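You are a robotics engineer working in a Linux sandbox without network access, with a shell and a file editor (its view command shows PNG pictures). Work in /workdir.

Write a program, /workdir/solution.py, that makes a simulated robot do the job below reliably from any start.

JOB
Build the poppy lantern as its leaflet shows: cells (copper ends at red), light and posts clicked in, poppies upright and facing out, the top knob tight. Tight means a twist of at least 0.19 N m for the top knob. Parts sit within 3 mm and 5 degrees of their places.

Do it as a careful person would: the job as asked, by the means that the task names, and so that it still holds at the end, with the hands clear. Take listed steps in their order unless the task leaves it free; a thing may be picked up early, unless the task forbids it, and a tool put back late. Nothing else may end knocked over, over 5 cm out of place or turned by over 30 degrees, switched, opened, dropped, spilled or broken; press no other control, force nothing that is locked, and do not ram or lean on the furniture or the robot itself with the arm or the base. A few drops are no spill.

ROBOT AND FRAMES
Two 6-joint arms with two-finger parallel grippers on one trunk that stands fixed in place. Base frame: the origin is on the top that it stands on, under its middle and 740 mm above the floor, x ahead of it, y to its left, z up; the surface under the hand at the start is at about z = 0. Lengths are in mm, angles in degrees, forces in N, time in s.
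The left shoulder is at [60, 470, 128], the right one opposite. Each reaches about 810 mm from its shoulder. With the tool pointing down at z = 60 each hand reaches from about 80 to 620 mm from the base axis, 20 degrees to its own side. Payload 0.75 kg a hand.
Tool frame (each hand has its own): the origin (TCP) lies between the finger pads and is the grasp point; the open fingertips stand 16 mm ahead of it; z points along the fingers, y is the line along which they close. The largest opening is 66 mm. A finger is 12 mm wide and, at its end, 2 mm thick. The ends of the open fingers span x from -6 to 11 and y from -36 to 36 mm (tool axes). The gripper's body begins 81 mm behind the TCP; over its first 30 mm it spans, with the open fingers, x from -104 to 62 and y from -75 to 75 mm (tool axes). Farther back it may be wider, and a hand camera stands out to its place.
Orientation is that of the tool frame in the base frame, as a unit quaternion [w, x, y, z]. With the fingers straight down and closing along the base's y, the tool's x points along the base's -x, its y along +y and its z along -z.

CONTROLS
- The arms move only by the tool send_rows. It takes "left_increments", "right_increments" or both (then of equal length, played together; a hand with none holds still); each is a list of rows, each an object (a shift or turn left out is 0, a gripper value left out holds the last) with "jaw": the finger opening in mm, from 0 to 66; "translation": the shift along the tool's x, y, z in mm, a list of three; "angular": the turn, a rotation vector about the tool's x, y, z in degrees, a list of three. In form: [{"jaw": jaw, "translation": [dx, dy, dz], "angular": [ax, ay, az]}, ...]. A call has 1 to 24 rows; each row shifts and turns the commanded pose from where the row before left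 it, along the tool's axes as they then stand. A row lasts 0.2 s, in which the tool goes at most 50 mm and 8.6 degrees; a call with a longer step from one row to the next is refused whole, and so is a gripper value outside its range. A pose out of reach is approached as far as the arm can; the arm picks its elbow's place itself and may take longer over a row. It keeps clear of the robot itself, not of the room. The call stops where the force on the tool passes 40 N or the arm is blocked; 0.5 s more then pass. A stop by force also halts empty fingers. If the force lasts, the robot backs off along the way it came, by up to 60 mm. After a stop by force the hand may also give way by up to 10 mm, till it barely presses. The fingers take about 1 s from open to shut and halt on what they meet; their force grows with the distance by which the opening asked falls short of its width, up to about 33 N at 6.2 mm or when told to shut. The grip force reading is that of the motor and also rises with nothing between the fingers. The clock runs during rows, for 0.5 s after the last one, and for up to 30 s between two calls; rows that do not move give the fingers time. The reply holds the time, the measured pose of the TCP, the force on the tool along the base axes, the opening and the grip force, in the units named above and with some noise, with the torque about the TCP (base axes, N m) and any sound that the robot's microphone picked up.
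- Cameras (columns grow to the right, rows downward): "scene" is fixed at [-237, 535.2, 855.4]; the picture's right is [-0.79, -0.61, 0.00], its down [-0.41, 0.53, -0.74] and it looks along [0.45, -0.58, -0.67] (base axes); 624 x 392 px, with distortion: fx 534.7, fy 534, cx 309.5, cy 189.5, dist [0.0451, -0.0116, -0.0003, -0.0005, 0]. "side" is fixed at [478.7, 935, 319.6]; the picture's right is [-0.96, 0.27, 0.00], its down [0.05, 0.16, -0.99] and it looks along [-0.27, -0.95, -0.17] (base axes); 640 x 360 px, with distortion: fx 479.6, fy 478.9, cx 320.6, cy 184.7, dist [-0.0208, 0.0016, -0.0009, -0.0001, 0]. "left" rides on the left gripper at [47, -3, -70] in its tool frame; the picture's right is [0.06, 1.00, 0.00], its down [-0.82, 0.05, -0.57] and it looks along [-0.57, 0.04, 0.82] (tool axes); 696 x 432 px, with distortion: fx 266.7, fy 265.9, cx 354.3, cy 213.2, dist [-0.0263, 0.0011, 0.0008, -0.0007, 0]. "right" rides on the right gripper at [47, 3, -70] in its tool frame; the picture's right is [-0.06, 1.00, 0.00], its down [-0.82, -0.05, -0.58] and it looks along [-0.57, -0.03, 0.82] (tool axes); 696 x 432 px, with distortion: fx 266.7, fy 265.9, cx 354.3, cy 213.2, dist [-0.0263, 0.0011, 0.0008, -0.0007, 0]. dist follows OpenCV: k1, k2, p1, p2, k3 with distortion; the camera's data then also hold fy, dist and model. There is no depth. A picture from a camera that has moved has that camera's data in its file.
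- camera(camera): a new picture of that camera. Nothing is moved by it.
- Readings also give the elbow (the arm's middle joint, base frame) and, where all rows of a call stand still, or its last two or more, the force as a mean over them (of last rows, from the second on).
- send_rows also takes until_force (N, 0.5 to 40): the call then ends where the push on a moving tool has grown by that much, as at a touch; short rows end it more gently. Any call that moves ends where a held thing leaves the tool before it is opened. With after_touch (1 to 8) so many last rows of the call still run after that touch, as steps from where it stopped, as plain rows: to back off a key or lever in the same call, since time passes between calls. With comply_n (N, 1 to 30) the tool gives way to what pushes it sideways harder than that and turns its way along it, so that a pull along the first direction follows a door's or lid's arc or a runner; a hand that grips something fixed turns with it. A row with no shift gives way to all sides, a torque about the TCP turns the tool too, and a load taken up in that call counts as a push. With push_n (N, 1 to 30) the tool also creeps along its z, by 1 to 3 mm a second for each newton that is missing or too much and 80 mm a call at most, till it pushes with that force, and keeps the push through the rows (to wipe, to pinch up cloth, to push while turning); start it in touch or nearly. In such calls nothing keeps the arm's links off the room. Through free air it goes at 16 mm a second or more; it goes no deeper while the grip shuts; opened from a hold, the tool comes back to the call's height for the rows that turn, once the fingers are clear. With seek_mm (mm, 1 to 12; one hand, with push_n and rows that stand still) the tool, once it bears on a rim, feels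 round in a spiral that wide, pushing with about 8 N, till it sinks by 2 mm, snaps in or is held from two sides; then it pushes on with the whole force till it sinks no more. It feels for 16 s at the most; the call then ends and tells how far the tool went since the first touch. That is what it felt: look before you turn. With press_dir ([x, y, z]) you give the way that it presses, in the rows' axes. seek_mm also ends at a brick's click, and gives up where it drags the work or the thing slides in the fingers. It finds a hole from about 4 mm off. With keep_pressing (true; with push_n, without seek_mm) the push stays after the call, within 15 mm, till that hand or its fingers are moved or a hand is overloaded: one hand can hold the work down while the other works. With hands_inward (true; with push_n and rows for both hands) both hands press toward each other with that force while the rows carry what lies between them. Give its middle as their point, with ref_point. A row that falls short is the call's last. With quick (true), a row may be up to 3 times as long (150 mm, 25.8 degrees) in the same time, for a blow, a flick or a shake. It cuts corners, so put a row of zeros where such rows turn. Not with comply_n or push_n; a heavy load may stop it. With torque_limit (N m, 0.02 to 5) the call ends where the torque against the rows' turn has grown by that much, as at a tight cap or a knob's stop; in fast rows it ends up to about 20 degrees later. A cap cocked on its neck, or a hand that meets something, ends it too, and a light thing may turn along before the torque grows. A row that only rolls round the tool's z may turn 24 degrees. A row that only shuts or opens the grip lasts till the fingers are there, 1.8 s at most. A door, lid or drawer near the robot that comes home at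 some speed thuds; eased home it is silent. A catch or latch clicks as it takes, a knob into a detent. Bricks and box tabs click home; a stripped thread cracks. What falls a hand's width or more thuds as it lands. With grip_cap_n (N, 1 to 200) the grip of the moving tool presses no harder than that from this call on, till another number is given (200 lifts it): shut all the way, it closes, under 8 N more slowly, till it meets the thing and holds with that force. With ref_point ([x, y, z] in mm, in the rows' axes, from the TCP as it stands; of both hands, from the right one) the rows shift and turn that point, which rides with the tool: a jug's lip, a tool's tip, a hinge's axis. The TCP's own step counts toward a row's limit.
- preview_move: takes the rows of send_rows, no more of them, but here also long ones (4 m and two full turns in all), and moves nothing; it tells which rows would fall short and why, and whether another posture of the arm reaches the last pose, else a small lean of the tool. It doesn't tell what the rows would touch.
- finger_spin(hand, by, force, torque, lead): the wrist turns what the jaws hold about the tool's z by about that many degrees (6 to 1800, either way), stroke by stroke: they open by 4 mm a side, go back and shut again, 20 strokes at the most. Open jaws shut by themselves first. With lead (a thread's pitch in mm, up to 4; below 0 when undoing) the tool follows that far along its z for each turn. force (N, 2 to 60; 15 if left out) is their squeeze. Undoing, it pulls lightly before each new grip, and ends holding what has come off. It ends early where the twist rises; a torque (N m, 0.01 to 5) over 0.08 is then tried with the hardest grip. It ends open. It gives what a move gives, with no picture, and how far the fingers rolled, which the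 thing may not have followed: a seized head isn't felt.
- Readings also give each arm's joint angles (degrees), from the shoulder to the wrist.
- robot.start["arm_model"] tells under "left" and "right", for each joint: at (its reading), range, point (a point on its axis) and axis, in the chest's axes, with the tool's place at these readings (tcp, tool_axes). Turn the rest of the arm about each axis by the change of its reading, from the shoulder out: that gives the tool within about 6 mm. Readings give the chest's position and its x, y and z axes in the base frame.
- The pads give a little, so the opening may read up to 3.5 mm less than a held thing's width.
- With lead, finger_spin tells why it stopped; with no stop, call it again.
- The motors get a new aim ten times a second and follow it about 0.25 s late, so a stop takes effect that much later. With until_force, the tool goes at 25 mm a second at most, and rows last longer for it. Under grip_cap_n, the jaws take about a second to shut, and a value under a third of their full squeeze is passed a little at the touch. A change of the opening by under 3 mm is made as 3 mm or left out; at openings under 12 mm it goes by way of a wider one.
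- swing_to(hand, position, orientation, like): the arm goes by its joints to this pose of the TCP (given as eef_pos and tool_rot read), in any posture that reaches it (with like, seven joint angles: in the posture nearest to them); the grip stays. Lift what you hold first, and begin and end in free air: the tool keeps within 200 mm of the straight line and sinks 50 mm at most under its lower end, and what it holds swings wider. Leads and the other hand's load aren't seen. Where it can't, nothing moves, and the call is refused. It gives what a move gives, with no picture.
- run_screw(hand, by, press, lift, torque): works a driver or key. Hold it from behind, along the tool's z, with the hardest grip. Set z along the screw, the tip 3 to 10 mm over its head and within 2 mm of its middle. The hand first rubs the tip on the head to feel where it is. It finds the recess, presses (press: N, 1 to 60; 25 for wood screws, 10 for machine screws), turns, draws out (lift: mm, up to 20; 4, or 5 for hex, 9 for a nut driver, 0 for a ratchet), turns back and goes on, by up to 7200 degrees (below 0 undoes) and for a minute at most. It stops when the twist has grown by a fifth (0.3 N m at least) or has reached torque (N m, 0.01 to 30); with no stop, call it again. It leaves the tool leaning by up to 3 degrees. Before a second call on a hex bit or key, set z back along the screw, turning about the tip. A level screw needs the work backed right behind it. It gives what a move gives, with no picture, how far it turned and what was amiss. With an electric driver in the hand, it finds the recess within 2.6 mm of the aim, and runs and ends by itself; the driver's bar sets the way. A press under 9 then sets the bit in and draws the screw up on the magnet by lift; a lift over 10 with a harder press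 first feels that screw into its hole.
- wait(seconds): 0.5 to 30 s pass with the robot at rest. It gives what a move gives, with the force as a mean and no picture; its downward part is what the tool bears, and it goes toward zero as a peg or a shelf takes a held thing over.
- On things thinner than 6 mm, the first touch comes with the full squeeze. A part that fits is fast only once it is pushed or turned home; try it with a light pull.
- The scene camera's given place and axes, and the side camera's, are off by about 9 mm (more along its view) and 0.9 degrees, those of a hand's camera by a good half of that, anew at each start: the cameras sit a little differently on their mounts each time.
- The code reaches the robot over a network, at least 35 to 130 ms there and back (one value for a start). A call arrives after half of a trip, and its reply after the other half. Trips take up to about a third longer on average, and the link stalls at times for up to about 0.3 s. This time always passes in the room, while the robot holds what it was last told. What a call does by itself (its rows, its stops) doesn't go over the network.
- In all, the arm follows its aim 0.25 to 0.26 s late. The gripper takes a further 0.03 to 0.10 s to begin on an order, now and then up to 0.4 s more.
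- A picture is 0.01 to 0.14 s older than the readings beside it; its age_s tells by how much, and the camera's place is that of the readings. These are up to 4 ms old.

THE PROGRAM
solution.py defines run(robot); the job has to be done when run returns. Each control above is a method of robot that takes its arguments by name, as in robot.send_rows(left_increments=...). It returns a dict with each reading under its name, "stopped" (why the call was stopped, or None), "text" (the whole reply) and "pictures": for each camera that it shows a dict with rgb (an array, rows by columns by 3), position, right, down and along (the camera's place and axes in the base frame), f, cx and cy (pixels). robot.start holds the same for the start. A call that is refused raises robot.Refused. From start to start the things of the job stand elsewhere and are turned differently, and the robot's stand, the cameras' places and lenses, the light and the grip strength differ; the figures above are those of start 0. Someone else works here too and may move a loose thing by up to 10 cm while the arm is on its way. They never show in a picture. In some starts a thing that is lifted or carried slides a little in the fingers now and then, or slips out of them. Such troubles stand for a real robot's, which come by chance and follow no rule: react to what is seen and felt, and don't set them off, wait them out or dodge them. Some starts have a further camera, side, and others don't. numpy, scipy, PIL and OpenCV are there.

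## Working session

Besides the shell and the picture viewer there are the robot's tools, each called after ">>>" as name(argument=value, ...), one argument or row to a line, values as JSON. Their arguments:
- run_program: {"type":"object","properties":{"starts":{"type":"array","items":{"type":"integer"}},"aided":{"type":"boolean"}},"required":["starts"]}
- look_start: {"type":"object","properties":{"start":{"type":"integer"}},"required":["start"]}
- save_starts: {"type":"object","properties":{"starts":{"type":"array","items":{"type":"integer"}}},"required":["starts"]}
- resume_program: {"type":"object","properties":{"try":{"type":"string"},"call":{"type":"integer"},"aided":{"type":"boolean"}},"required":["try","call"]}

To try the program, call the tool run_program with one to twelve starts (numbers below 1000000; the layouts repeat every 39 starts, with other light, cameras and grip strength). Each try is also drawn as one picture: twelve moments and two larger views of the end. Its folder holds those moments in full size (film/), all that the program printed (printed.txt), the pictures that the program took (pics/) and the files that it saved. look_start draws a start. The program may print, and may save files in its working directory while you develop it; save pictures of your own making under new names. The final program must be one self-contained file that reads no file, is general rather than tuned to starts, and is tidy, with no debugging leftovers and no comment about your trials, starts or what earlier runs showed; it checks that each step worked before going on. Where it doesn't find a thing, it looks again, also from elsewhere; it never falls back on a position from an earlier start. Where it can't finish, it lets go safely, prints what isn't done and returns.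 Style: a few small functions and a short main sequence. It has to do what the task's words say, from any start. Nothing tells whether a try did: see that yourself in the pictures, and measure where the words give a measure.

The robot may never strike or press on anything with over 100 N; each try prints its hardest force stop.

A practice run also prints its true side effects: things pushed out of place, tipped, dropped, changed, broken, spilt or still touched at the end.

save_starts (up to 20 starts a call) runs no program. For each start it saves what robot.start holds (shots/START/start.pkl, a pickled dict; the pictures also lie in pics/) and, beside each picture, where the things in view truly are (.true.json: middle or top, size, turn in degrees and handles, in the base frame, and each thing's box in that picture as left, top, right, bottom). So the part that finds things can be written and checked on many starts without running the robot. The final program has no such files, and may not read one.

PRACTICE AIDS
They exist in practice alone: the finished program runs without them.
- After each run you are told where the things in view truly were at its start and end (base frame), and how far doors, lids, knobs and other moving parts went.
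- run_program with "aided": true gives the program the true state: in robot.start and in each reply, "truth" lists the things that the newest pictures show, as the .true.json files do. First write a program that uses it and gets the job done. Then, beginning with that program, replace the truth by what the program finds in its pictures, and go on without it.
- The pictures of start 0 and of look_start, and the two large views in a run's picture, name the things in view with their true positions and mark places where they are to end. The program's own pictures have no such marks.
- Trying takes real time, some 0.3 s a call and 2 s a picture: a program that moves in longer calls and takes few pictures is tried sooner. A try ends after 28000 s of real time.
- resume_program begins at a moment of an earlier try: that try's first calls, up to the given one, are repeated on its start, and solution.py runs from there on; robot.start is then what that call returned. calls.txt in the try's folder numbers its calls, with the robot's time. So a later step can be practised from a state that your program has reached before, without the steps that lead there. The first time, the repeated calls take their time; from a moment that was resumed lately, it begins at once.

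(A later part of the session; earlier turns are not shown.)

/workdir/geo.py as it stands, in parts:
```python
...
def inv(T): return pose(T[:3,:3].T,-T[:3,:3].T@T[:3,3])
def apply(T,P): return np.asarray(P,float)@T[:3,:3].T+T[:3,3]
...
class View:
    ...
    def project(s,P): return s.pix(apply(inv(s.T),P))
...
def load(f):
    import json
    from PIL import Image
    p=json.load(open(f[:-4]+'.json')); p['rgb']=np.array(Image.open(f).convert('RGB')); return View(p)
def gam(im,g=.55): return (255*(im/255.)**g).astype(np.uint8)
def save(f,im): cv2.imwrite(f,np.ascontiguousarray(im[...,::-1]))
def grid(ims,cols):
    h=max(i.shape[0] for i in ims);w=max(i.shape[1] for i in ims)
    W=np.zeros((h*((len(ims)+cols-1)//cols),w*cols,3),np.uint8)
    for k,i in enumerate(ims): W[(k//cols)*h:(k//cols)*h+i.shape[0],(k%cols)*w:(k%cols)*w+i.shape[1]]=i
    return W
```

View /workdir/v/a.png

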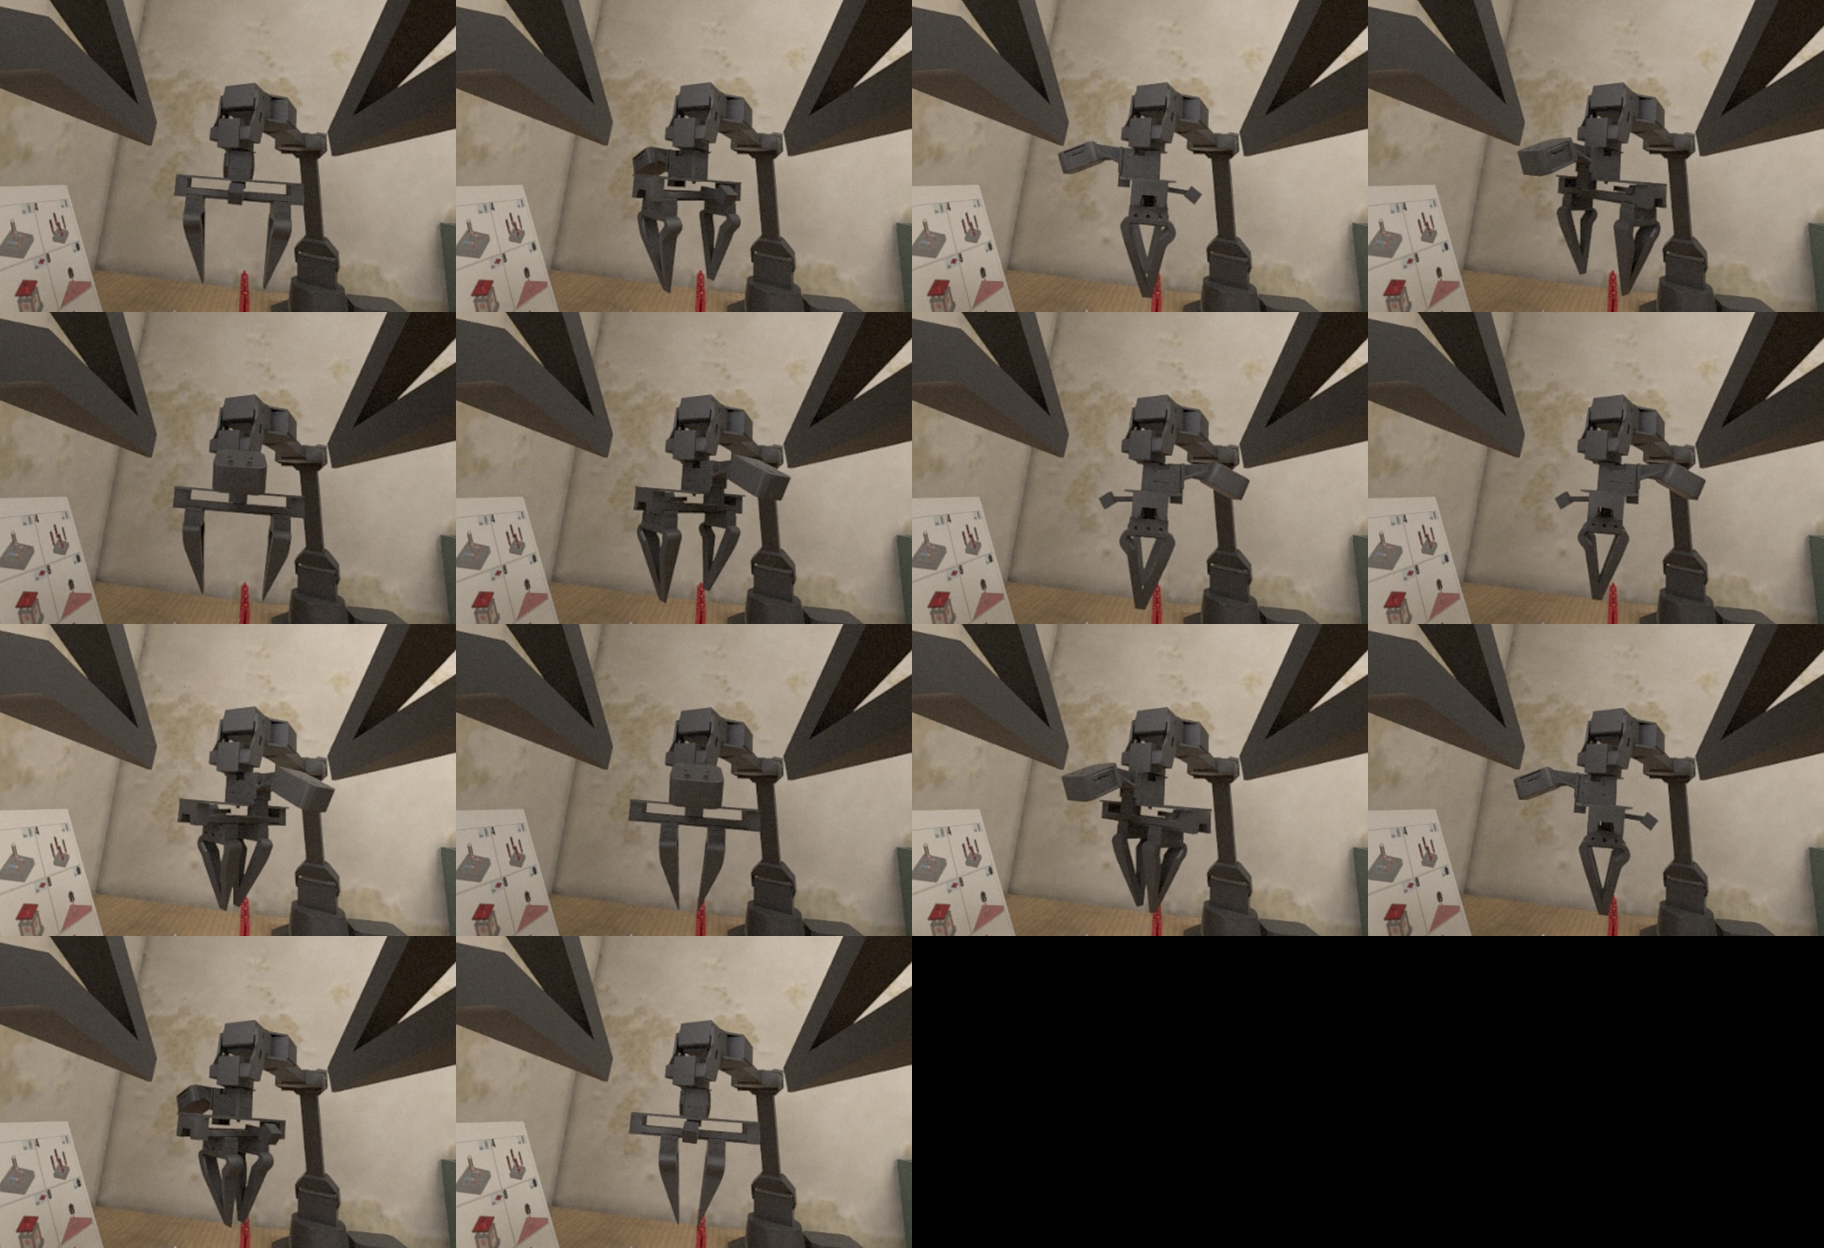

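```bash
cd /workdir && ls && cat geo.py && cat kin.py
```

```text
dry.py
fit.py
geo.py
kin.py
lay.py
mont.py
pics
runs
shots
solution.py
start0
t1.py
t2.py
t3.py
t4.py
t5.py
t6.py
t7.py
t8.py
t9.py
v
xarm.py
xrun.py
import numpy as np, cv2
from scipy.spatial.transform import Rotation as Rot
from scipy.optimize import least_squares
from scipy import ndimage
def rot(axis,deg): return Rot.from_euler(axis,deg,degrees=True).as_matrix()
def pose(R=np.eye(3),p=(0,0,0)):
    T=np.eye(4);T[:3,:3]=R;T[:3,3]=p;return T
def inv(T): return pose(T[:3,:3].T,-T[:3,:3].T@T[:3,3])
def apply(T,P): return np.asarray(P,float)@T[:3,:3].T+T[:3,3]
def twist(v): return pose(Rot.from_rotvec(v[3:],degrees=True).as_matrix(),v[:3])
def untwist(T): return np.r_[T[:3,3],Rot.from_matrix(T[:3,:3]).as_rotvec(degrees=True)]
def tool(r,h):
    w,x,y,z=r[h+'_tool_rot']; return pose(Rot.from_quat([x,y,z,w]).as_matrix(),r[h+'_eef_pos'])
class View:
    def __init__(s,p):
        s.rgb=np.asarray(p['rgb']); s.f=np.array([p['f'],p.get('fy',p['f'])]); s.c=np.array([p['cx'],p['cy']]); s.dist=np.array(p.get('dist',[0]*5),float)
        R=np.array([p['right'],p['down'],p['along']]).T
        s.T=pose(Rot.from_matrix(R).as_matrix(),p['position'])
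        s.K=np.array([[s.f[0],0,s.c[0]],[0,s.f[1],s.c[1]],[0,0,1]])
    def pix(s,C):
        x=C[...,0]/C[...,2];y=C[...,1]/C[...,2];k1,k2,p1,p2,k3=s.dist;r=x*x+y*y
        g=1+r*(k1+r*(k2+r*k3))
        return np.stack([x*g+2*p1*x*y+p2*(r+2*x*x),y*g+p1*(r+2*y*y)+2*p2*x*y],-1)*s.f+s.c
    def project(s,P): return s.pix(apply(inv(s.T),P))
    def rays(s,uv):
        n=cv2.undistortPoints(np.asarray(uv,float).reshape(-1,1,2),s.K,s.dist)[:,0]
        return np.c_[n,np.ones(len(n))]
    def on_plane(s,uv,z):
        d=s.rays(uv)@s.T[:3,:3].T; o=s.T[:3,3]
        return o+d*((z-o[2])/d[:,2])[:,None]
    def rectify(s,T,half,scale):
        g=np.arange(-half,half,1/scale)+.5/scale
        X,Y=np.meshgrid(g,-g); uv=s.project(apply(T,np.stack([X,Y,0*X],-1))).astype(np.float32)
        return cv2.remap(s.rgb,uv[...,0],uv[...,1],cv2.INTER_CUBIC)
def load(f):
    import json
    from PIL import Image
    p=json.load(open(f[:-4]+'.json')); p['rgb']=np.array(Image.open(f).convert('RGB')); return View(p)
def gam(im,g=.55): return (255*(im/255.)**g).astype(np.uint8)
def save(f,im): cv2.imwrite(f,np.ascontiguousarray(im[...,::-1]))
def grid(ims,cols):
    h=max(i.shape[0] for i in ims);w=max(i.shape[1] for i in ims)
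    W=np.zeros((h*((len(ims)+cols-1)//cols),w*cols,3),np.uint8)
    for k,i in enumerate(ims): W[(k//cols)*h:(k//cols)*h+i.shape[0],(k%cols)*w:(k%cols)*w+i.shape[1]]=i
    return W
from geo import *
SIDE={'left':1,'right':-1}
def frames(hand,q):
    """q: 6 angles deg (nominal, base-frame convention). returns joint frames and tool"""
    T=pose(rot('z',q[0]),[60,470*SIDE[hand],128]); F=[T]
    T=T@pose(rot('y',q[1])); F.append(T)
    T=T@pose(rot('y',q[2]),[59.55,0,300]); F.append(T)
    T=T@pose(rot('z',q[3]),[0,0,200]); F.append(T)
    T=T@pose(rot('y',q[4]),[0,0,100]); F.append(T)
    T=T@pose(rot('z',q[5]),[0,0,200]); F.append(T)
    return F
UPPER=np.hypot(59.55,300); BEND=np.degrees(np.arctan2(59.55,300))
def wrap(a): return (np.asarray(a)+180)%360-180
def ik(hand,T,flip=False):
    w=T[:3,3]-200*T[:3,2]-[60,470*SIDE[hand],128]
    q0=np.degrees(np.arctan2(w[1],w[0])); r=np.hypot(w[0],w[1]); d=np.hypot(r,w[2])
    c=(d*d-UPPER**2-300**2)/(2*UPPER*300)
    if abs(c)>1: return None
    e=np.arccos(c); q1=np.degrees(np.arctan2(r,w[2])-np.arctan2(300*np.sin(e),UPPER+300*np.cos(e)))-BEND; q2=np.degrees(e)+BEND
    M=(rot('z',q0)@rot('y',q1+q2)).T@T[:3,:3]
    a,b,c=Rot.from_matrix(M).as_euler('ZYZ',degrees=True)
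    if flip: a,b,c=a+180,-b,c+180
    return wrap([q0,q1,q2,a,b,c])
```

```bash
cd /workdir && cat fit.py && cat xarm.py && cat xrun.py && cat t9.py
```

```text
from geo import *
from scipy.spatial import ConvexHull
def box(x,y,z): return np.array([[a,b,c] for a in x for b in y for c in z],float)
def pm(a,c=0): return (c-a,c+a)
def ring(r,z,n=24,c=(0,0),ph=0):
    a=np.arange(n)*2*np.pi/n+np.radians(ph); return np.c_[c[0]+r*np.cos(a),c[1]+r*np.sin(a),np.full(n,z)]
def square(h,z,c=(0,0)): return ring(h*2**.5,z,4,c,45)
def lathe(prof,n=24,c=(0,0),ph=0): return np.vstack([ring(r,z,n,c,ph) for r,z in prof])
class Shape:
    def __init__(s,solids,loops=(),step=2.0):
        s.planes=[];E=[]
        for k,P in enumerate(solids):
            h=ConvexHull(P); s.planes.append(np.unique(h.equations.round(5),axis=0))
            for i,(tri,nb) in enumerate(zip(h.simplices,h.neighbors)):
                for m,j in enumerate(nb):
                    if j>i and h.equations[i,:3]@h.equations[j,:3]<.9999:
                        a,b=np.delete(tri,m); E.append((P[a],P[b],h.equations[i,:3],h.equations[j,:3],k))
        for P,n in loops:
            E+=[(a,b,n,n,-1) for a,b in zip(P,np.roll(P,-1,0))]
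        rows=[]
        for e,(a,b,n1,n2,k) in enumerate(E):
            L=np.linalg.norm(b-a); m=max(1,int(L/step))
            rows+=[np.r_[a+(b-a)*(i+.5)/m,(b-a)/L,n1,n2,k,L/m,e] for i in range(m)]
        A=np.array(rows); keep=np.ones(len(A),bool)
        for k,pl in enumerate(s.planes):
            keep&=~((A[:,12]!=k)&(A[:,12]>=0)&((A[:,:3]@pl[:,:3].T+pl[:,3]).max(1)<.05))
        A=A[keep]; s.P,s.D,s.n1,s.n2,s.k,s.len,s.e=A[:,:3],A[:,3:6],A[:,6:9],A[:,9:12],A[:,12],A[:,13],A[:,14]
        s.sharp=((s.n1*s.n2).sum(1)<.8)|(s.k<0)
        s.solids=solids
    def hides(s,eye,P,grow=-.15):
        out=np.zeros(len(P),bool)
        for pl in s.planes:
            a=pl[:,:3]@eye+pl[:,3]-grow; b=P@pl[:,:3].T+pl[:,3]-grow
            t=a/np.where(a==b,1e-9,a-b)
            lo=np.where((a>0),np.where(b<0,t,2),0).max(1); hi=np.where((a<=0)&(b>0),t,1).min(1)
            out|=lo<hi
        return out
    def seen(s,eye):
        v=eye-s.P; f1=(v*s.n1).sum(1)>0; f2=(v*s.n2).sum(1)>0
        i=np.flatnonzero((f1!=f2)|(f1&s.sharp))
        return i[~s.hides(eye,s.P[i])]
def peaks(v,uv,n,reach,gamma=1.):
    t=np.arange(-reach-1,reach+1.01,.5); d=n[:,::-1]*[1,-1]
    img=v.rgb.astype(np.float32)
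    if gamma!=1: img=255*(img/255)**gamma
    pr=0
    for o in (-1,0,1):
        q=(uv[:,None]+t[None,:,None]*n[:,None]+o*d[:,None]).astype(np.float32)
        pr=pr+cv2.remap(img,q[...,0],q[...,1],cv2.INTER_CUBIC,borderMode=cv2.BORDER_REPLICATE)/3
    g=np.linalg.norm(pr[:,3:]-pr[:,:-3],axis=2); tm=(t[3:]+t[:-3])/2
    lev=np.linalg.norm(pr[:,3:]+pr[:,:-3],axis=2)/2
    a,b,c=g[:,:-2],g[:,1:-1],g[:,2:]
    pk=(b>a)&(b>=c)
    off=tm[1:-1]+.25*(a-c)/np.where(pk,a-2*b+c,-1)*pk
    st=b/(5+.04*lev[:,1:-1]); st=np.where(pk,st**3/(1+st**3),0)
    return off,st
def samples(v,sh,T,others=(),mask=None):
    Tc=inv(v.T)@T; i=sh.seen(inv(Tc)[:3,3]); W=apply(T,sh.P[i])
    for o,To in others:
        k=~o.hides(apply(inv(To),v.T[:3,3]),apply(inv(To),W)); i=i[k];W=W[k]
    C=apply(Tc,sh.P[i]); k=(C[:,2]>10)&(np.abs(C[:,:2]).max(1)<1.6*C[:,2]); i=i[k];C=C[k]
    uv=v.pix(C); d=v.pix(C+.1*sh.D[i]@Tc[:3,:3].T)-uv; L=np.linalg.norm(d,axis=1)+1e-9
    n=d[:,::-1]*[1,-1]/L[:,None]; h,w=v.rgb.shape[:2]
    k=(uv>3).all(1)&(uv<[w-4,h-4]).all(1)
    if mask is not None: k[k]=~mask[uv[k,1].astype(int),uv[k,0].astype(int)]
    return i[k],uv[k],n[k],np.minimum(1,L[k]*10*sh.len[i[k]]/3)
def fit_pose(v,sh,T0,sig,reaches=(12,5,2.5),others=(),mask=None,gamma=1.):
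    """T=T0@twist(x), prior sig"""
    sig=np.array(sig,float); x=np.zeros(6)
    for reach in reaches:
        T=T0@twist(x); i,uv,n,w=samples(v,sh,T,others,mask)
        if len(i)<8: return T,0,None
        off,st=peaks(v,uv,n,reach,gamma)
        J=np.stack([((v.project(apply(T0@twist(x+.01*e),sh.P[i]))-uv)*n).sum(1)*100 for e in np.eye(6)],1)
        dx=np.zeros(6)
        for s in np.geomspace(reach/2,max(.5,reach/8),8):
            r=off-(J@dx)[:,None]; l=st*np.exp(-.5*(r/s)**2); tot=l.sum(1); tgt=(l*off).sum(1)/(tot+1e-9); ww=w*tot/(tot+.25)
            H=(J.T*ww)@J/s**2/4+np.diag(sig**-2.); dx=np.linalg.solve(H,(J.T*ww)@tgt/s**2/4-x/sig**2)
        x+=dx
    return T0@twist(x),ww.sum()/w.sum(),dict(i=i,uv=uv,n=n,w=ww,tgt=tgt,res=tgt-J@dx,H=H)
def overlay(v,items,crop=None,scale=3,g=.55):
    h,w=v.rgb.shape[:2]
    U=[samples(v,sh,T,[(a,b) for a,b in items if b is not T])[1] for sh,T in items]
    if crop is None:
        A=np.vstack(U); crop=(max(0,int(A[:,0].min()-20)),max(0,int(A[:,1].min()-20)),min(w,int(A[:,0].max()+20)),min(h,int(A[:,1].max()+20)))
    x0,y0,x1,y1=crop
    im=cv2.resize(gam(v.rgb[y0:y1,x0:x1],g),None,fx=scale,fy=scale,interpolation=cv2.INTER_CUBIC)
    for u,c in zip(U,[(0,255,0),(0,255,255),(255,255,0),(255,0,255)]*9):
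        for p in u: cv2.circle(im,tuple((((p-[x0,y0]+.5)*scale-.5)*16).astype(int).tolist()),12,c,-1,cv2.LINE_AA,4)
    return im
import pickle
DOWN = np.diag([-1.,1.,-1.])
LO=np.array([-170,-100,5,-170,15,-170]);HI=np.array([170,68,175,170,124,170])
def quat(R):
    q=Rot.from_matrix(R).as_quat(); return [float(q[3]),float(q[0]),float(q[1]),float(q[2])]
def fk(h,q): return frames(h,q)[-1]
def sag(h,q):
    F=frames(h,q); r=lambda k:(F[k][:3,3]-F[0][:3,3])@F[0][:3,0]
    return np.array([0,.0022*r(4),.5,0,0,0])
class Arm:
    def __init__(s,robot,hand):
        s.robot,s.hand=robot,hand; s.r=robot.start; s.off=np.zeros(6); s.aim=s.q()-sag(hand,s.q()); s.log=[]
    def q(s): return ik(s.hand,tool(s.r,s.hand))
    def T(s): return fk(s.hand,s.q()+s.off)
    def solve(s,T):
        q=ik(s.hand,T)
        if q is None: return None
        q=q-s.off
        if (q<LO).any() or (q>HI).any() or 300*np.sin(np.radians(-q[1]))*np.sin(np.radians(q[0]))*-SIDE[s.hand]>65: return None
        return q
    def play(s,qs,jaw=None,**k):
        rows=[]
        for q in qs:
            while True:
                f=1
                while True:
                    a=s.aim+(q-s.aim)*f; d=untwist(inv(fk(s.hand,s.aim))@fk(s.hand,a))
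                    if np.linalg.norm(d[:3])<40 and np.linalg.norm(d[3:])<8 and np.abs(a-s.aim).max()<10: break
                    f*=.85
                s.aim=a; rows.append({'translation':d[:3].tolist(),'angular':d[3:].tolist()})
                if f==1: break
        if jaw is not None: rows[0]['jaw']=jaw
        for i in range(0,len(rows),24):
            s.r=s.robot.send_rows(**{s.hand+'_increments':rows[i:i+24]},**k)
            odd=[x for x in s.r if 'leant' in x or 'short' in x or 'sound' in x or 'heard' in x]
            if s.r['stopped'] or odd: print('!!',s.hand,s.r['time_s'],s.r['stopped'],[(x,s.r[x]) for x in odd])
    def goq(s,q,**k): s.play([q-sag(s.hand,q)],**k)
    def line(s,T,step=15,**k):
        T0=fk(s.hand,s.aim+sag(s.hand,s.aim)+s.off); n=int(np.linalg.norm(T[:3,3]-T0[:3,3])/step)+1; d=untwist(inv(T0)@T)
        qs=[ik(s.hand,T0@twist(d*(i+1)/n))-s.off for i in range(n)]
        s.play([q-sag(s.hand,q) for q in qs],**k)
    def settle(s,T,n=2):
        q=ik(s.hand,T)-s.off; D=np.array([.2,.75,.5,.3,.35,.25])*[1,1,-1,1,1,1]
        for i in range(n):
            c=s.aim+(q-s.q() if i else 0)
            s.play([c+a*D for a in np.repeat([1.4,-1.2,1.05,-.9,.75,-.6,.4,-.2,0],2)])
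            s.aim=s.q()-sag(s.hand,s.q())
    def jaw(s,w,**k): s.play([s.aim]*5,jaw=w,**k)
    def look(s,tag,other=None):
        r=s.robot.camera(camera=s.hand); s.log.append((tag,s.r,r)); return r
MOUNTS={'right':twist([47.2,2.6,-69.3,-26.85,-28.5,90.2]),'left':twist([47.5,-3,-69.85,-28.1,-26.4,83.6])}
def view_pose(c,d,az,el,roll=0,a=16):
    """tool pose whose camera sees c from distance d, azimuth az (camera side), el = tilt of the ray from vertical"""
    R=rot('z',az+180)@rot('y',-(el-a))@DOWN@rot('z',roll)
    ray=R@rot('y',-a)@[0,0,1]
    return pose(R,np.array(c)-ray*d-R@[47,0,-70])
def run(robot):
    L,R=Arm(robot,'left'),Arm(robot,'right'); rng=np.random.default_rng(0)
    def visit(A,tag,c,n,d,el,zmin,cap=60):
        V=[]
        for i in range(4000):
            T=view_pose(c,rng.uniform(*d),rng.uniform(-180,180),rng.uniform(*el),rng.uniform(-cap,cap)); q=A.solve(T)
            low=min(apply(T,[[-104,0,-90],[62,0,-81],[0,75,-81],[0,-75,-81]])[:,2])
            if q is not None and T[2,3]>zmin and low>135 and T[0,3]>110 and q[2]>25 and apply(T,[-104,0,-100])[0]<540: V.append((T,q))
            if len(V)>=n: break
        V.sort(key=lambda v:v[1][5])
        for T,q in V:
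            up=pose(T[:3,:3],[T[0,3],T[1,3],max(T[2,3],150)]); 
            if A.T()[2,3]<145: A.line(pose(A.T()[:3,:3],np.r_[A.T()[:2,3],150]))
            if A.solve(up) is None: continue
            A.goq(A.solve(up))
            if T[2,3]<150: A.line(T)
            A.look(tag)
        if A.T()[2,3]<195: A.line(pose(A.T()[:3,:3],np.r_[A.T()[:2,3],170]))
    visit(R,'base',[229,-102,26],10,(190,290),(0,35),145)
    visit(R,'stand',[200,-318,40],8,(170,230),(0,55),145)
    visit(R,'post',[238,-299,120],6,(115,130),(10,55),150)
    visit(R,'frame',[373,-337,10],7,(140,180),(0,55),75)
    visit(R,'stick',[408,-213,10],6,(105,130),(10,50),55)
    visit(R,'roof',[395,-104,20],5,(140,190),(10,55),70)
    visit(R,'clips',[229,-102,30],8,(110,130),(20,55),65)
    R.goq(R.solve(pose(DOWN,[300,-380,280])))
    visit(L,'base',[229,-102,26],10,(220,330),(0,55),165)
    visit(L,'rack',[182,87,50],10,(150,220),(0,65),125)
    visit(L,'knob',[374,98,15],6,(105,130),(10,60),55)
    L.goq(L.solve(pose(DOWN,[300,250,280])))
    for az in (0,20,-20,40):
        T=view_pose([260,-60,300],330,90+az,88,0); q=L.solve(T); print(az,q)
        if q is not None: break
    L.goq(q)
    for jaw in (66,20):
        for yaw in ((-90,-45,0,45,90,135,180) if jaw==66 else (180,135,90,45,0,-45,-90)):
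            R.goq(R.solve(pose(rot('z',yaw)@DOWN,[260,-60,210])),jaw=jaw); L.r=R.r; L.look('hand')
    for jaw in (66,50,35,20,10,0):
        R.jaw(jaw); R.look('fingers')
    pickle.dump((robot.start,L.log,R.log),open('log.pkl','wb'))
from fit import *
from kin import *
import pickle
np.set_printoptions(suppress=True,linewidth=200,precision=2)
st,LL,RL=pickle.load(open('runs/009_start0/log.pkl','rb'))
UP=np.array([0,0,1.])
B=Shape([box(pm(62),pm(62),(0,26))],[(square(5.2,26,(i*46.1,j*46.1)),UP) for i in(-1,1) for j in (-1,1)]+[(square(6.7,26),UP)])
def finger_mask():
    m=np.zeros((432,696),np.uint8)
    cv2.fillPoly(m,[np.array([[0,225],[255,155],[272,200],[195,432],[0,432]]),np.array([[696,205],[423,150],[410,190],[495,432],[696,432]])],1); return m>0
M=finger_mask(); rng=np.random.default_rng(0)
T0=pose(rot('z',-97),[229,-102,0]); views={}
cal={}
for h,log in (('right',RL),('left',LL)):
    Ms=np.array([untwist(inv(tool(r,h))@View(p['pictures'][h]).T) for t,r,p in log]); print(h,Ms.mean(0),Ms.std(0)); MO=twist(Ms.mean(0))
    D=[]
    for t,r,p in log:
        if t not in('base','clips'): continue
        v=View(p['pictures'][h]); best=None
        for k in range(40):
            T,sc,d=fit_pose(v,B,T0@twist(rng.normal(size=6)*[8,8,5,1,1,2]*(k>0)),[10,10,10,4,4,4],(20,10,5,2.5,2.5),mask=M,gamma=2.2)
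            if d is not None and len(d['i'])>200 and (best is None or sc>best[1]): best=T,sc,d
        if best is None: continue
        T,sc,d=best; print(t,round(sc,2),untwist(inv(T0)@T))
        D.append((ik(h,v.T@inv(MO)),inv(v.T)@T,np.linalg.cholesky(d['H']).T))
    def resid(x,raw=False):
        o=[]
        for q,CT,W in D:
            e=untwist(inv(CT)@inv(frames(h,q+np.r_[x[:5],0])[-1]@MO@twist(x[5:11]))@T0@twist([x[11],x[12],0,0,0,x[13]])); o.append(e if raw else e/[.3,.3,.4,.3,.3,.1])
        return np.array(o) if raw else np.r_[np.concatenate(o),x/np.r_[1,1,1,3,3,5,5,5,3,3,3,[.3,.3,.3] if h=='right' else [.01,.01,.01]]]
    s=least_squares(resid,np.zeros(14),loss='soft_l1'); x=s.x; print(x); print(resid(x,True))
    T0=T0@twist([x[11],x[12],0,0,0,x[13]]); cal[h]=(np.r_[x[:5],0],MO,MO@twist(x[5:11]))
    for t,r,p in log:
        v=View(p['pictures'][h]); v.T=frames(h,ik(h,v.T@inv(MO))+cal[h][0])[-1]@cal[h][2]; v.r=r
        views.setdefault(h[0]+'_'+t,[]).append(v)
pickle.dump((views,cal,T0),open('v/views9.pkl','wb'))
save('v/a.png',grid([gam(v.rgb[::-1,::-1][120:,120:576],.7) for v in views['l_hand']],4))
```

```bash
cd /workdir && sed -i 's/if best is None: continue/if best is None or best[1]<.55: continue/' t9.py && time python3 t9.py && cat shots/0/pics/000_scene.true.json | head -c 3500
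```

```text
right [ 47.33   2.89 -69.11 -26.83 -28.55  90.23] [0.41 0.35 0.26 0.11 0.08 0.07]
base 0.65 [-11.54  -6.1    1.43  -0.07   1.1   -0.18]
base 0.66 [-12.6    0.07  -1.44   0.53   1.19  -0.21]
base 0.59 [-11.75   2.21   0.35   0.08   1.67  -0.75]
base 0.57 [-5.25  8.76 -0.55  1.01  0.13 -0.82]
base 0.61 [-0.32  4.41  2.82  0.81  0.42 -0.3 ]
base 0.63 [ 3.48 -2.17  1.02  0.23  0.01 -0.37]
base 0.68 [ 2.71 -4.25  1.4   0.31  0.05 -0.42]
base 0.65 [ 2.02 -5.07  0.27  0.64 -0.71 -0.42]
base 0.69 [ 0.12 -6.84  1.   -0.01  0.38 -0.39]
clips 0.74 [-8.1   0.56  0.64  0.54  0.93 -0.67]
clips 0.69 [-7.37  2.85  2.86  0.61  1.05 -0.54]
clips 0.68 [-4.95  5.28  1.44  0.47  0.84 -0.77]
clips 0.73 [-6.63  3.93  0.28  0.92  0.87 -0.68]
clips 0.71 [ 1.86  2.96  1.62  0.6   0.25 -0.56]
[-0.24  0.18 -0.29 -0.02  0.81  3.72 -1.45  0.27  0.3   0.96 -0.29  0.02  0.01  0.13]
[[ 1.01 -0.32 -0.3  -0.32  0.05 -0.12]
 [-0.01  0.06  0.21 -0.23  0.22 -0.06]
 [ 0.68  0.99  1.39  0.33 -0.4   0.24]
 [ 0.46  0.02 -0.07 -0.1   0.37  0.  ]
 [ 0.09  0.29 -0.25 -0.12  0.13  0.04]
 [-0.37  0.11  0.56 -0.03  0.18  0.03]
 [-0.05  0.08 -0.2  -0.38 -0.13 -0.  ]
 [-0.21 -1.    0.47 -0.86  0.86  0.02]
 [ 0.05  0.02  0.08 -0.31 -0.17 -0.03]
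 [-0.44  0.01 -0.04 -0.23  0.23  0.  ]
 [-0.25 -0.43 -0.6  -0.25  0.22 -0.01]
 [ 0.17  0.24 -0.09  0.18 -0.07 -0.14]
 [-0.14 -0.34 -0.   -0.25  0.17  0.03]
 [-0.09  0.01 -0.43 -0.06  0.12  0.03]]
left [ 47.41  -3.33 -69.54 -28.05 -26.4   83.65] [0.48 0.61 0.25 0.1  0.07 0.06]
base 0.67 [-5.38  5.93 -9.38  0.09  2.57 -1.37]
base 0.64 [ -5.84   5.25 -10.93   0.21   2.9   -1.22]
base 0.58 [ -5.26  -5.73 -10.52  -0.32   2.47  -1.77]
base 0.67 [-12.67  -6.22 -11.39  -0.39   2.79  -1.43]
base 0.66 [ -8.95  -5.23 -16.44   0.15   2.81  -1.29]
base 0.6 [-11.63 -15.23  -6.12  -0.64   1.2   -2.33]
base 0.59 [-16.9  -10.99 -14.08  -0.7    2.37  -2.07]
[-0.62  0.08 -0.14 -0.08 -1.96  6.07  2.66 -8.99 -0.18  1.32 -1.8   0.    0.   -0.  ]
[[-0.7   0.04 -0.25 -0.43 -0.41 -0.08]
 [ 0.54 -0.09  0.55 -0.26 -0.45  0.  ]
 [-0.1   0.35 -0.11 -0.   -0.53 -0.04]
 [ 0.14 -0.1  -0.36 -0.11 -0.49 -0.01]
 [-0.11 -0.09  0.07  0.09 -0.29  0.  ]
 [-0.64 -0.06 -0.42  0.36 -0.23  0.03]
 [ 0.07 -0.08  0.42  0.55 -0.7   0.13]]
{"time_s": 0.0, "things": [{"name": "lantern base", "centre": [229.0, -102.0, 21.0], "size": [124.0, 124.0, 41.0], "yaw": -97.0, "tilt": 0, "foot_top_z": [0.0, 41.0], "box": [284, 189, 365, 257]}, {"name": "poppy pane", "centre": [135.0, 119.0, 52.0], "size": [82.0, 3.0, 92.0], "yaw": -124.0, "tilt": 3, "foot_top_z": [6.0, 99.0], "box": [269, 280, 314, 317]}, {"name": "poppy pane", "centre": [165.0, 98.0, 52.0], "size": [82.0, 3.0, 92.0], "yaw": -124.0, "tilt": 3, "foot_top_z": [6.0, 99.0], "box": [263, 264, 309, 302]}, {"name": "poppy pane", "centre": [199.0, 75.0, 52.0], "size": [82.0, 3.0, 92.0], "yaw": -124.0, "tilt": 3, "foot_top_z": [6.0, 99.0], "box": [257, 246, 302, 287]}, {"name": "poppy pane", "centre": [229.0, 55.0, 52.0], "size": [82.0, 3.0, 92.0], "yaw": -124.0, "tilt":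 3, "foot_top_z": [6.0, 99.0], "box": [253, 232, 296, 272]}, {"name": "top frame", "centre": [373.0, -337.0, 24.0], "size": [112.0, 112.0, 48.0], "yaw": -166.0, "tilt": 0, "foot_top_z": [0.0, 48.0], "box": [305, 128, 363, 166]}, {"name": "lantern roof", "centre": [395.0, -104.0, 19.0], "size": [122.0, 122.0, 37.0], "yaw": -91.0, "tilt": 0, "foot_top_z": [0.0, 37.0], "box": [230, 166, 305, 220]}, {"name": "lantern cell", "centre": [90.0, -111.0, 7.0], "size": [50.0, 14.0, 14.0], "yaw": 85.0, "tilt": 0, "foot_top_z": [0.0, 14.0], "box": [371, 243, 391, 261]}, {"name": "lantern cell", "centre": [129.0, -312.0, 13.0], "size": [50.0, 14.0, 14.0], "yaw": 145.0, "tilt": 9, "foot_top_z": [5.0, 21.0], "box": [407, 180, 421, 199]}, {"name": "light stick", "centre": [408.0, -213.0, 10.0], "size": [21.0, 21.0, 72.0], "yaw": -140.0, "tilt": 92, "foot_top_z": [-2.0, 22.0], "box": [278, 160, 308, 168]}, {"name": "grooved post", "centre": [238.0, -260.0, 65.0], "size": [16.0, 16.0, 115.0], "yaw": -90.0, "tilt": 0, "foot_top_z": [7.0, 122.0], "box": [357, 145, 370, 183]}, {"name": "grooved post", "centre": [238.0, -299.0, 65.0], "size": [16.0, 16.0, 115.0], "yaw": -90.0, "tilt": 0, "foot_top_z": [7.0, 122.0], "box": [368, 136, 379, 174]}, {"name": "grooved post", "centre": [237.0, -338.0, 65.0], "size": [16.0, 16.0, 115.0], "yaw": -90.0, "tilt": 0, "foot_top_z": [7.0, 122.0], "box": [377, 128, 389, 165]}, {"name": "grooved post", "centre": [237.0, -377.0, 65.0], "size": [16.0, 16.0, 115.0], "yaw": -90.0, "tilt": 0, "foot_top_z": [7.0, 122.0], "box": [386, 120, 398, 157]}, {"name": "top knob", "centre": [374.0, 98.0, 15.0], "size": [26.0, 26.0, 30.0], "yaw": 141.0, "tilt": 0, "foot_top_z": [0.0, 30.0], "box": [203, 238, 216, 254]}, {"name": "spacer sleeve", "centre": [360.0, 456.0, 26.0],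 "size": [14.0, 14.0, 40.0], "yaw": 90.0, "tilt": 0, "foot_top_z": [6.0, 46.0]}]}
real	0m43.087s
user	0m31.289s
sys	0m11.890s
```

View /workdir/start0/pics/000_scene.png

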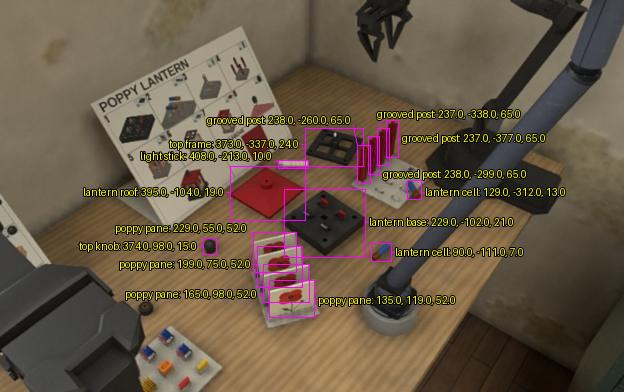

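```bash
cd /workdir && cat > t10.py <<'E'
from fit import *
import pickle,sys
views,cal,T0=pickle.load(open('v/views9.pkl','rb'))
def crop(v,c,rad,out=400,g=.6):
    p=v.project(np.array([c],float))[0]; d=apply(inv(v.T),c)[2]; r=rad*v.f[0]/d
    s=out/(2*r); A=np.array([[-s,0,out/2+s*p[0]],[0,-s,out/2+s*p[1]]])
    return gam(cv2.warpAffine(v.rgb,A,(out,out),flags=cv2.INTER_CUBIC),g)
if __name__=='__main__':
    k=sys.argv[1]; c=eval(sys.argv[2]); rad=float(sys.argv[3]); out=int(sys.argv[4]); cols=int(sys.argv[5])
    save('v/a.png',grid([crop(v,c,rad,out) for v in views[k]],cols))
E
python3 t10.py r_clips "[229,-102,30]" 70 600 3
```

```text
(no output)
```

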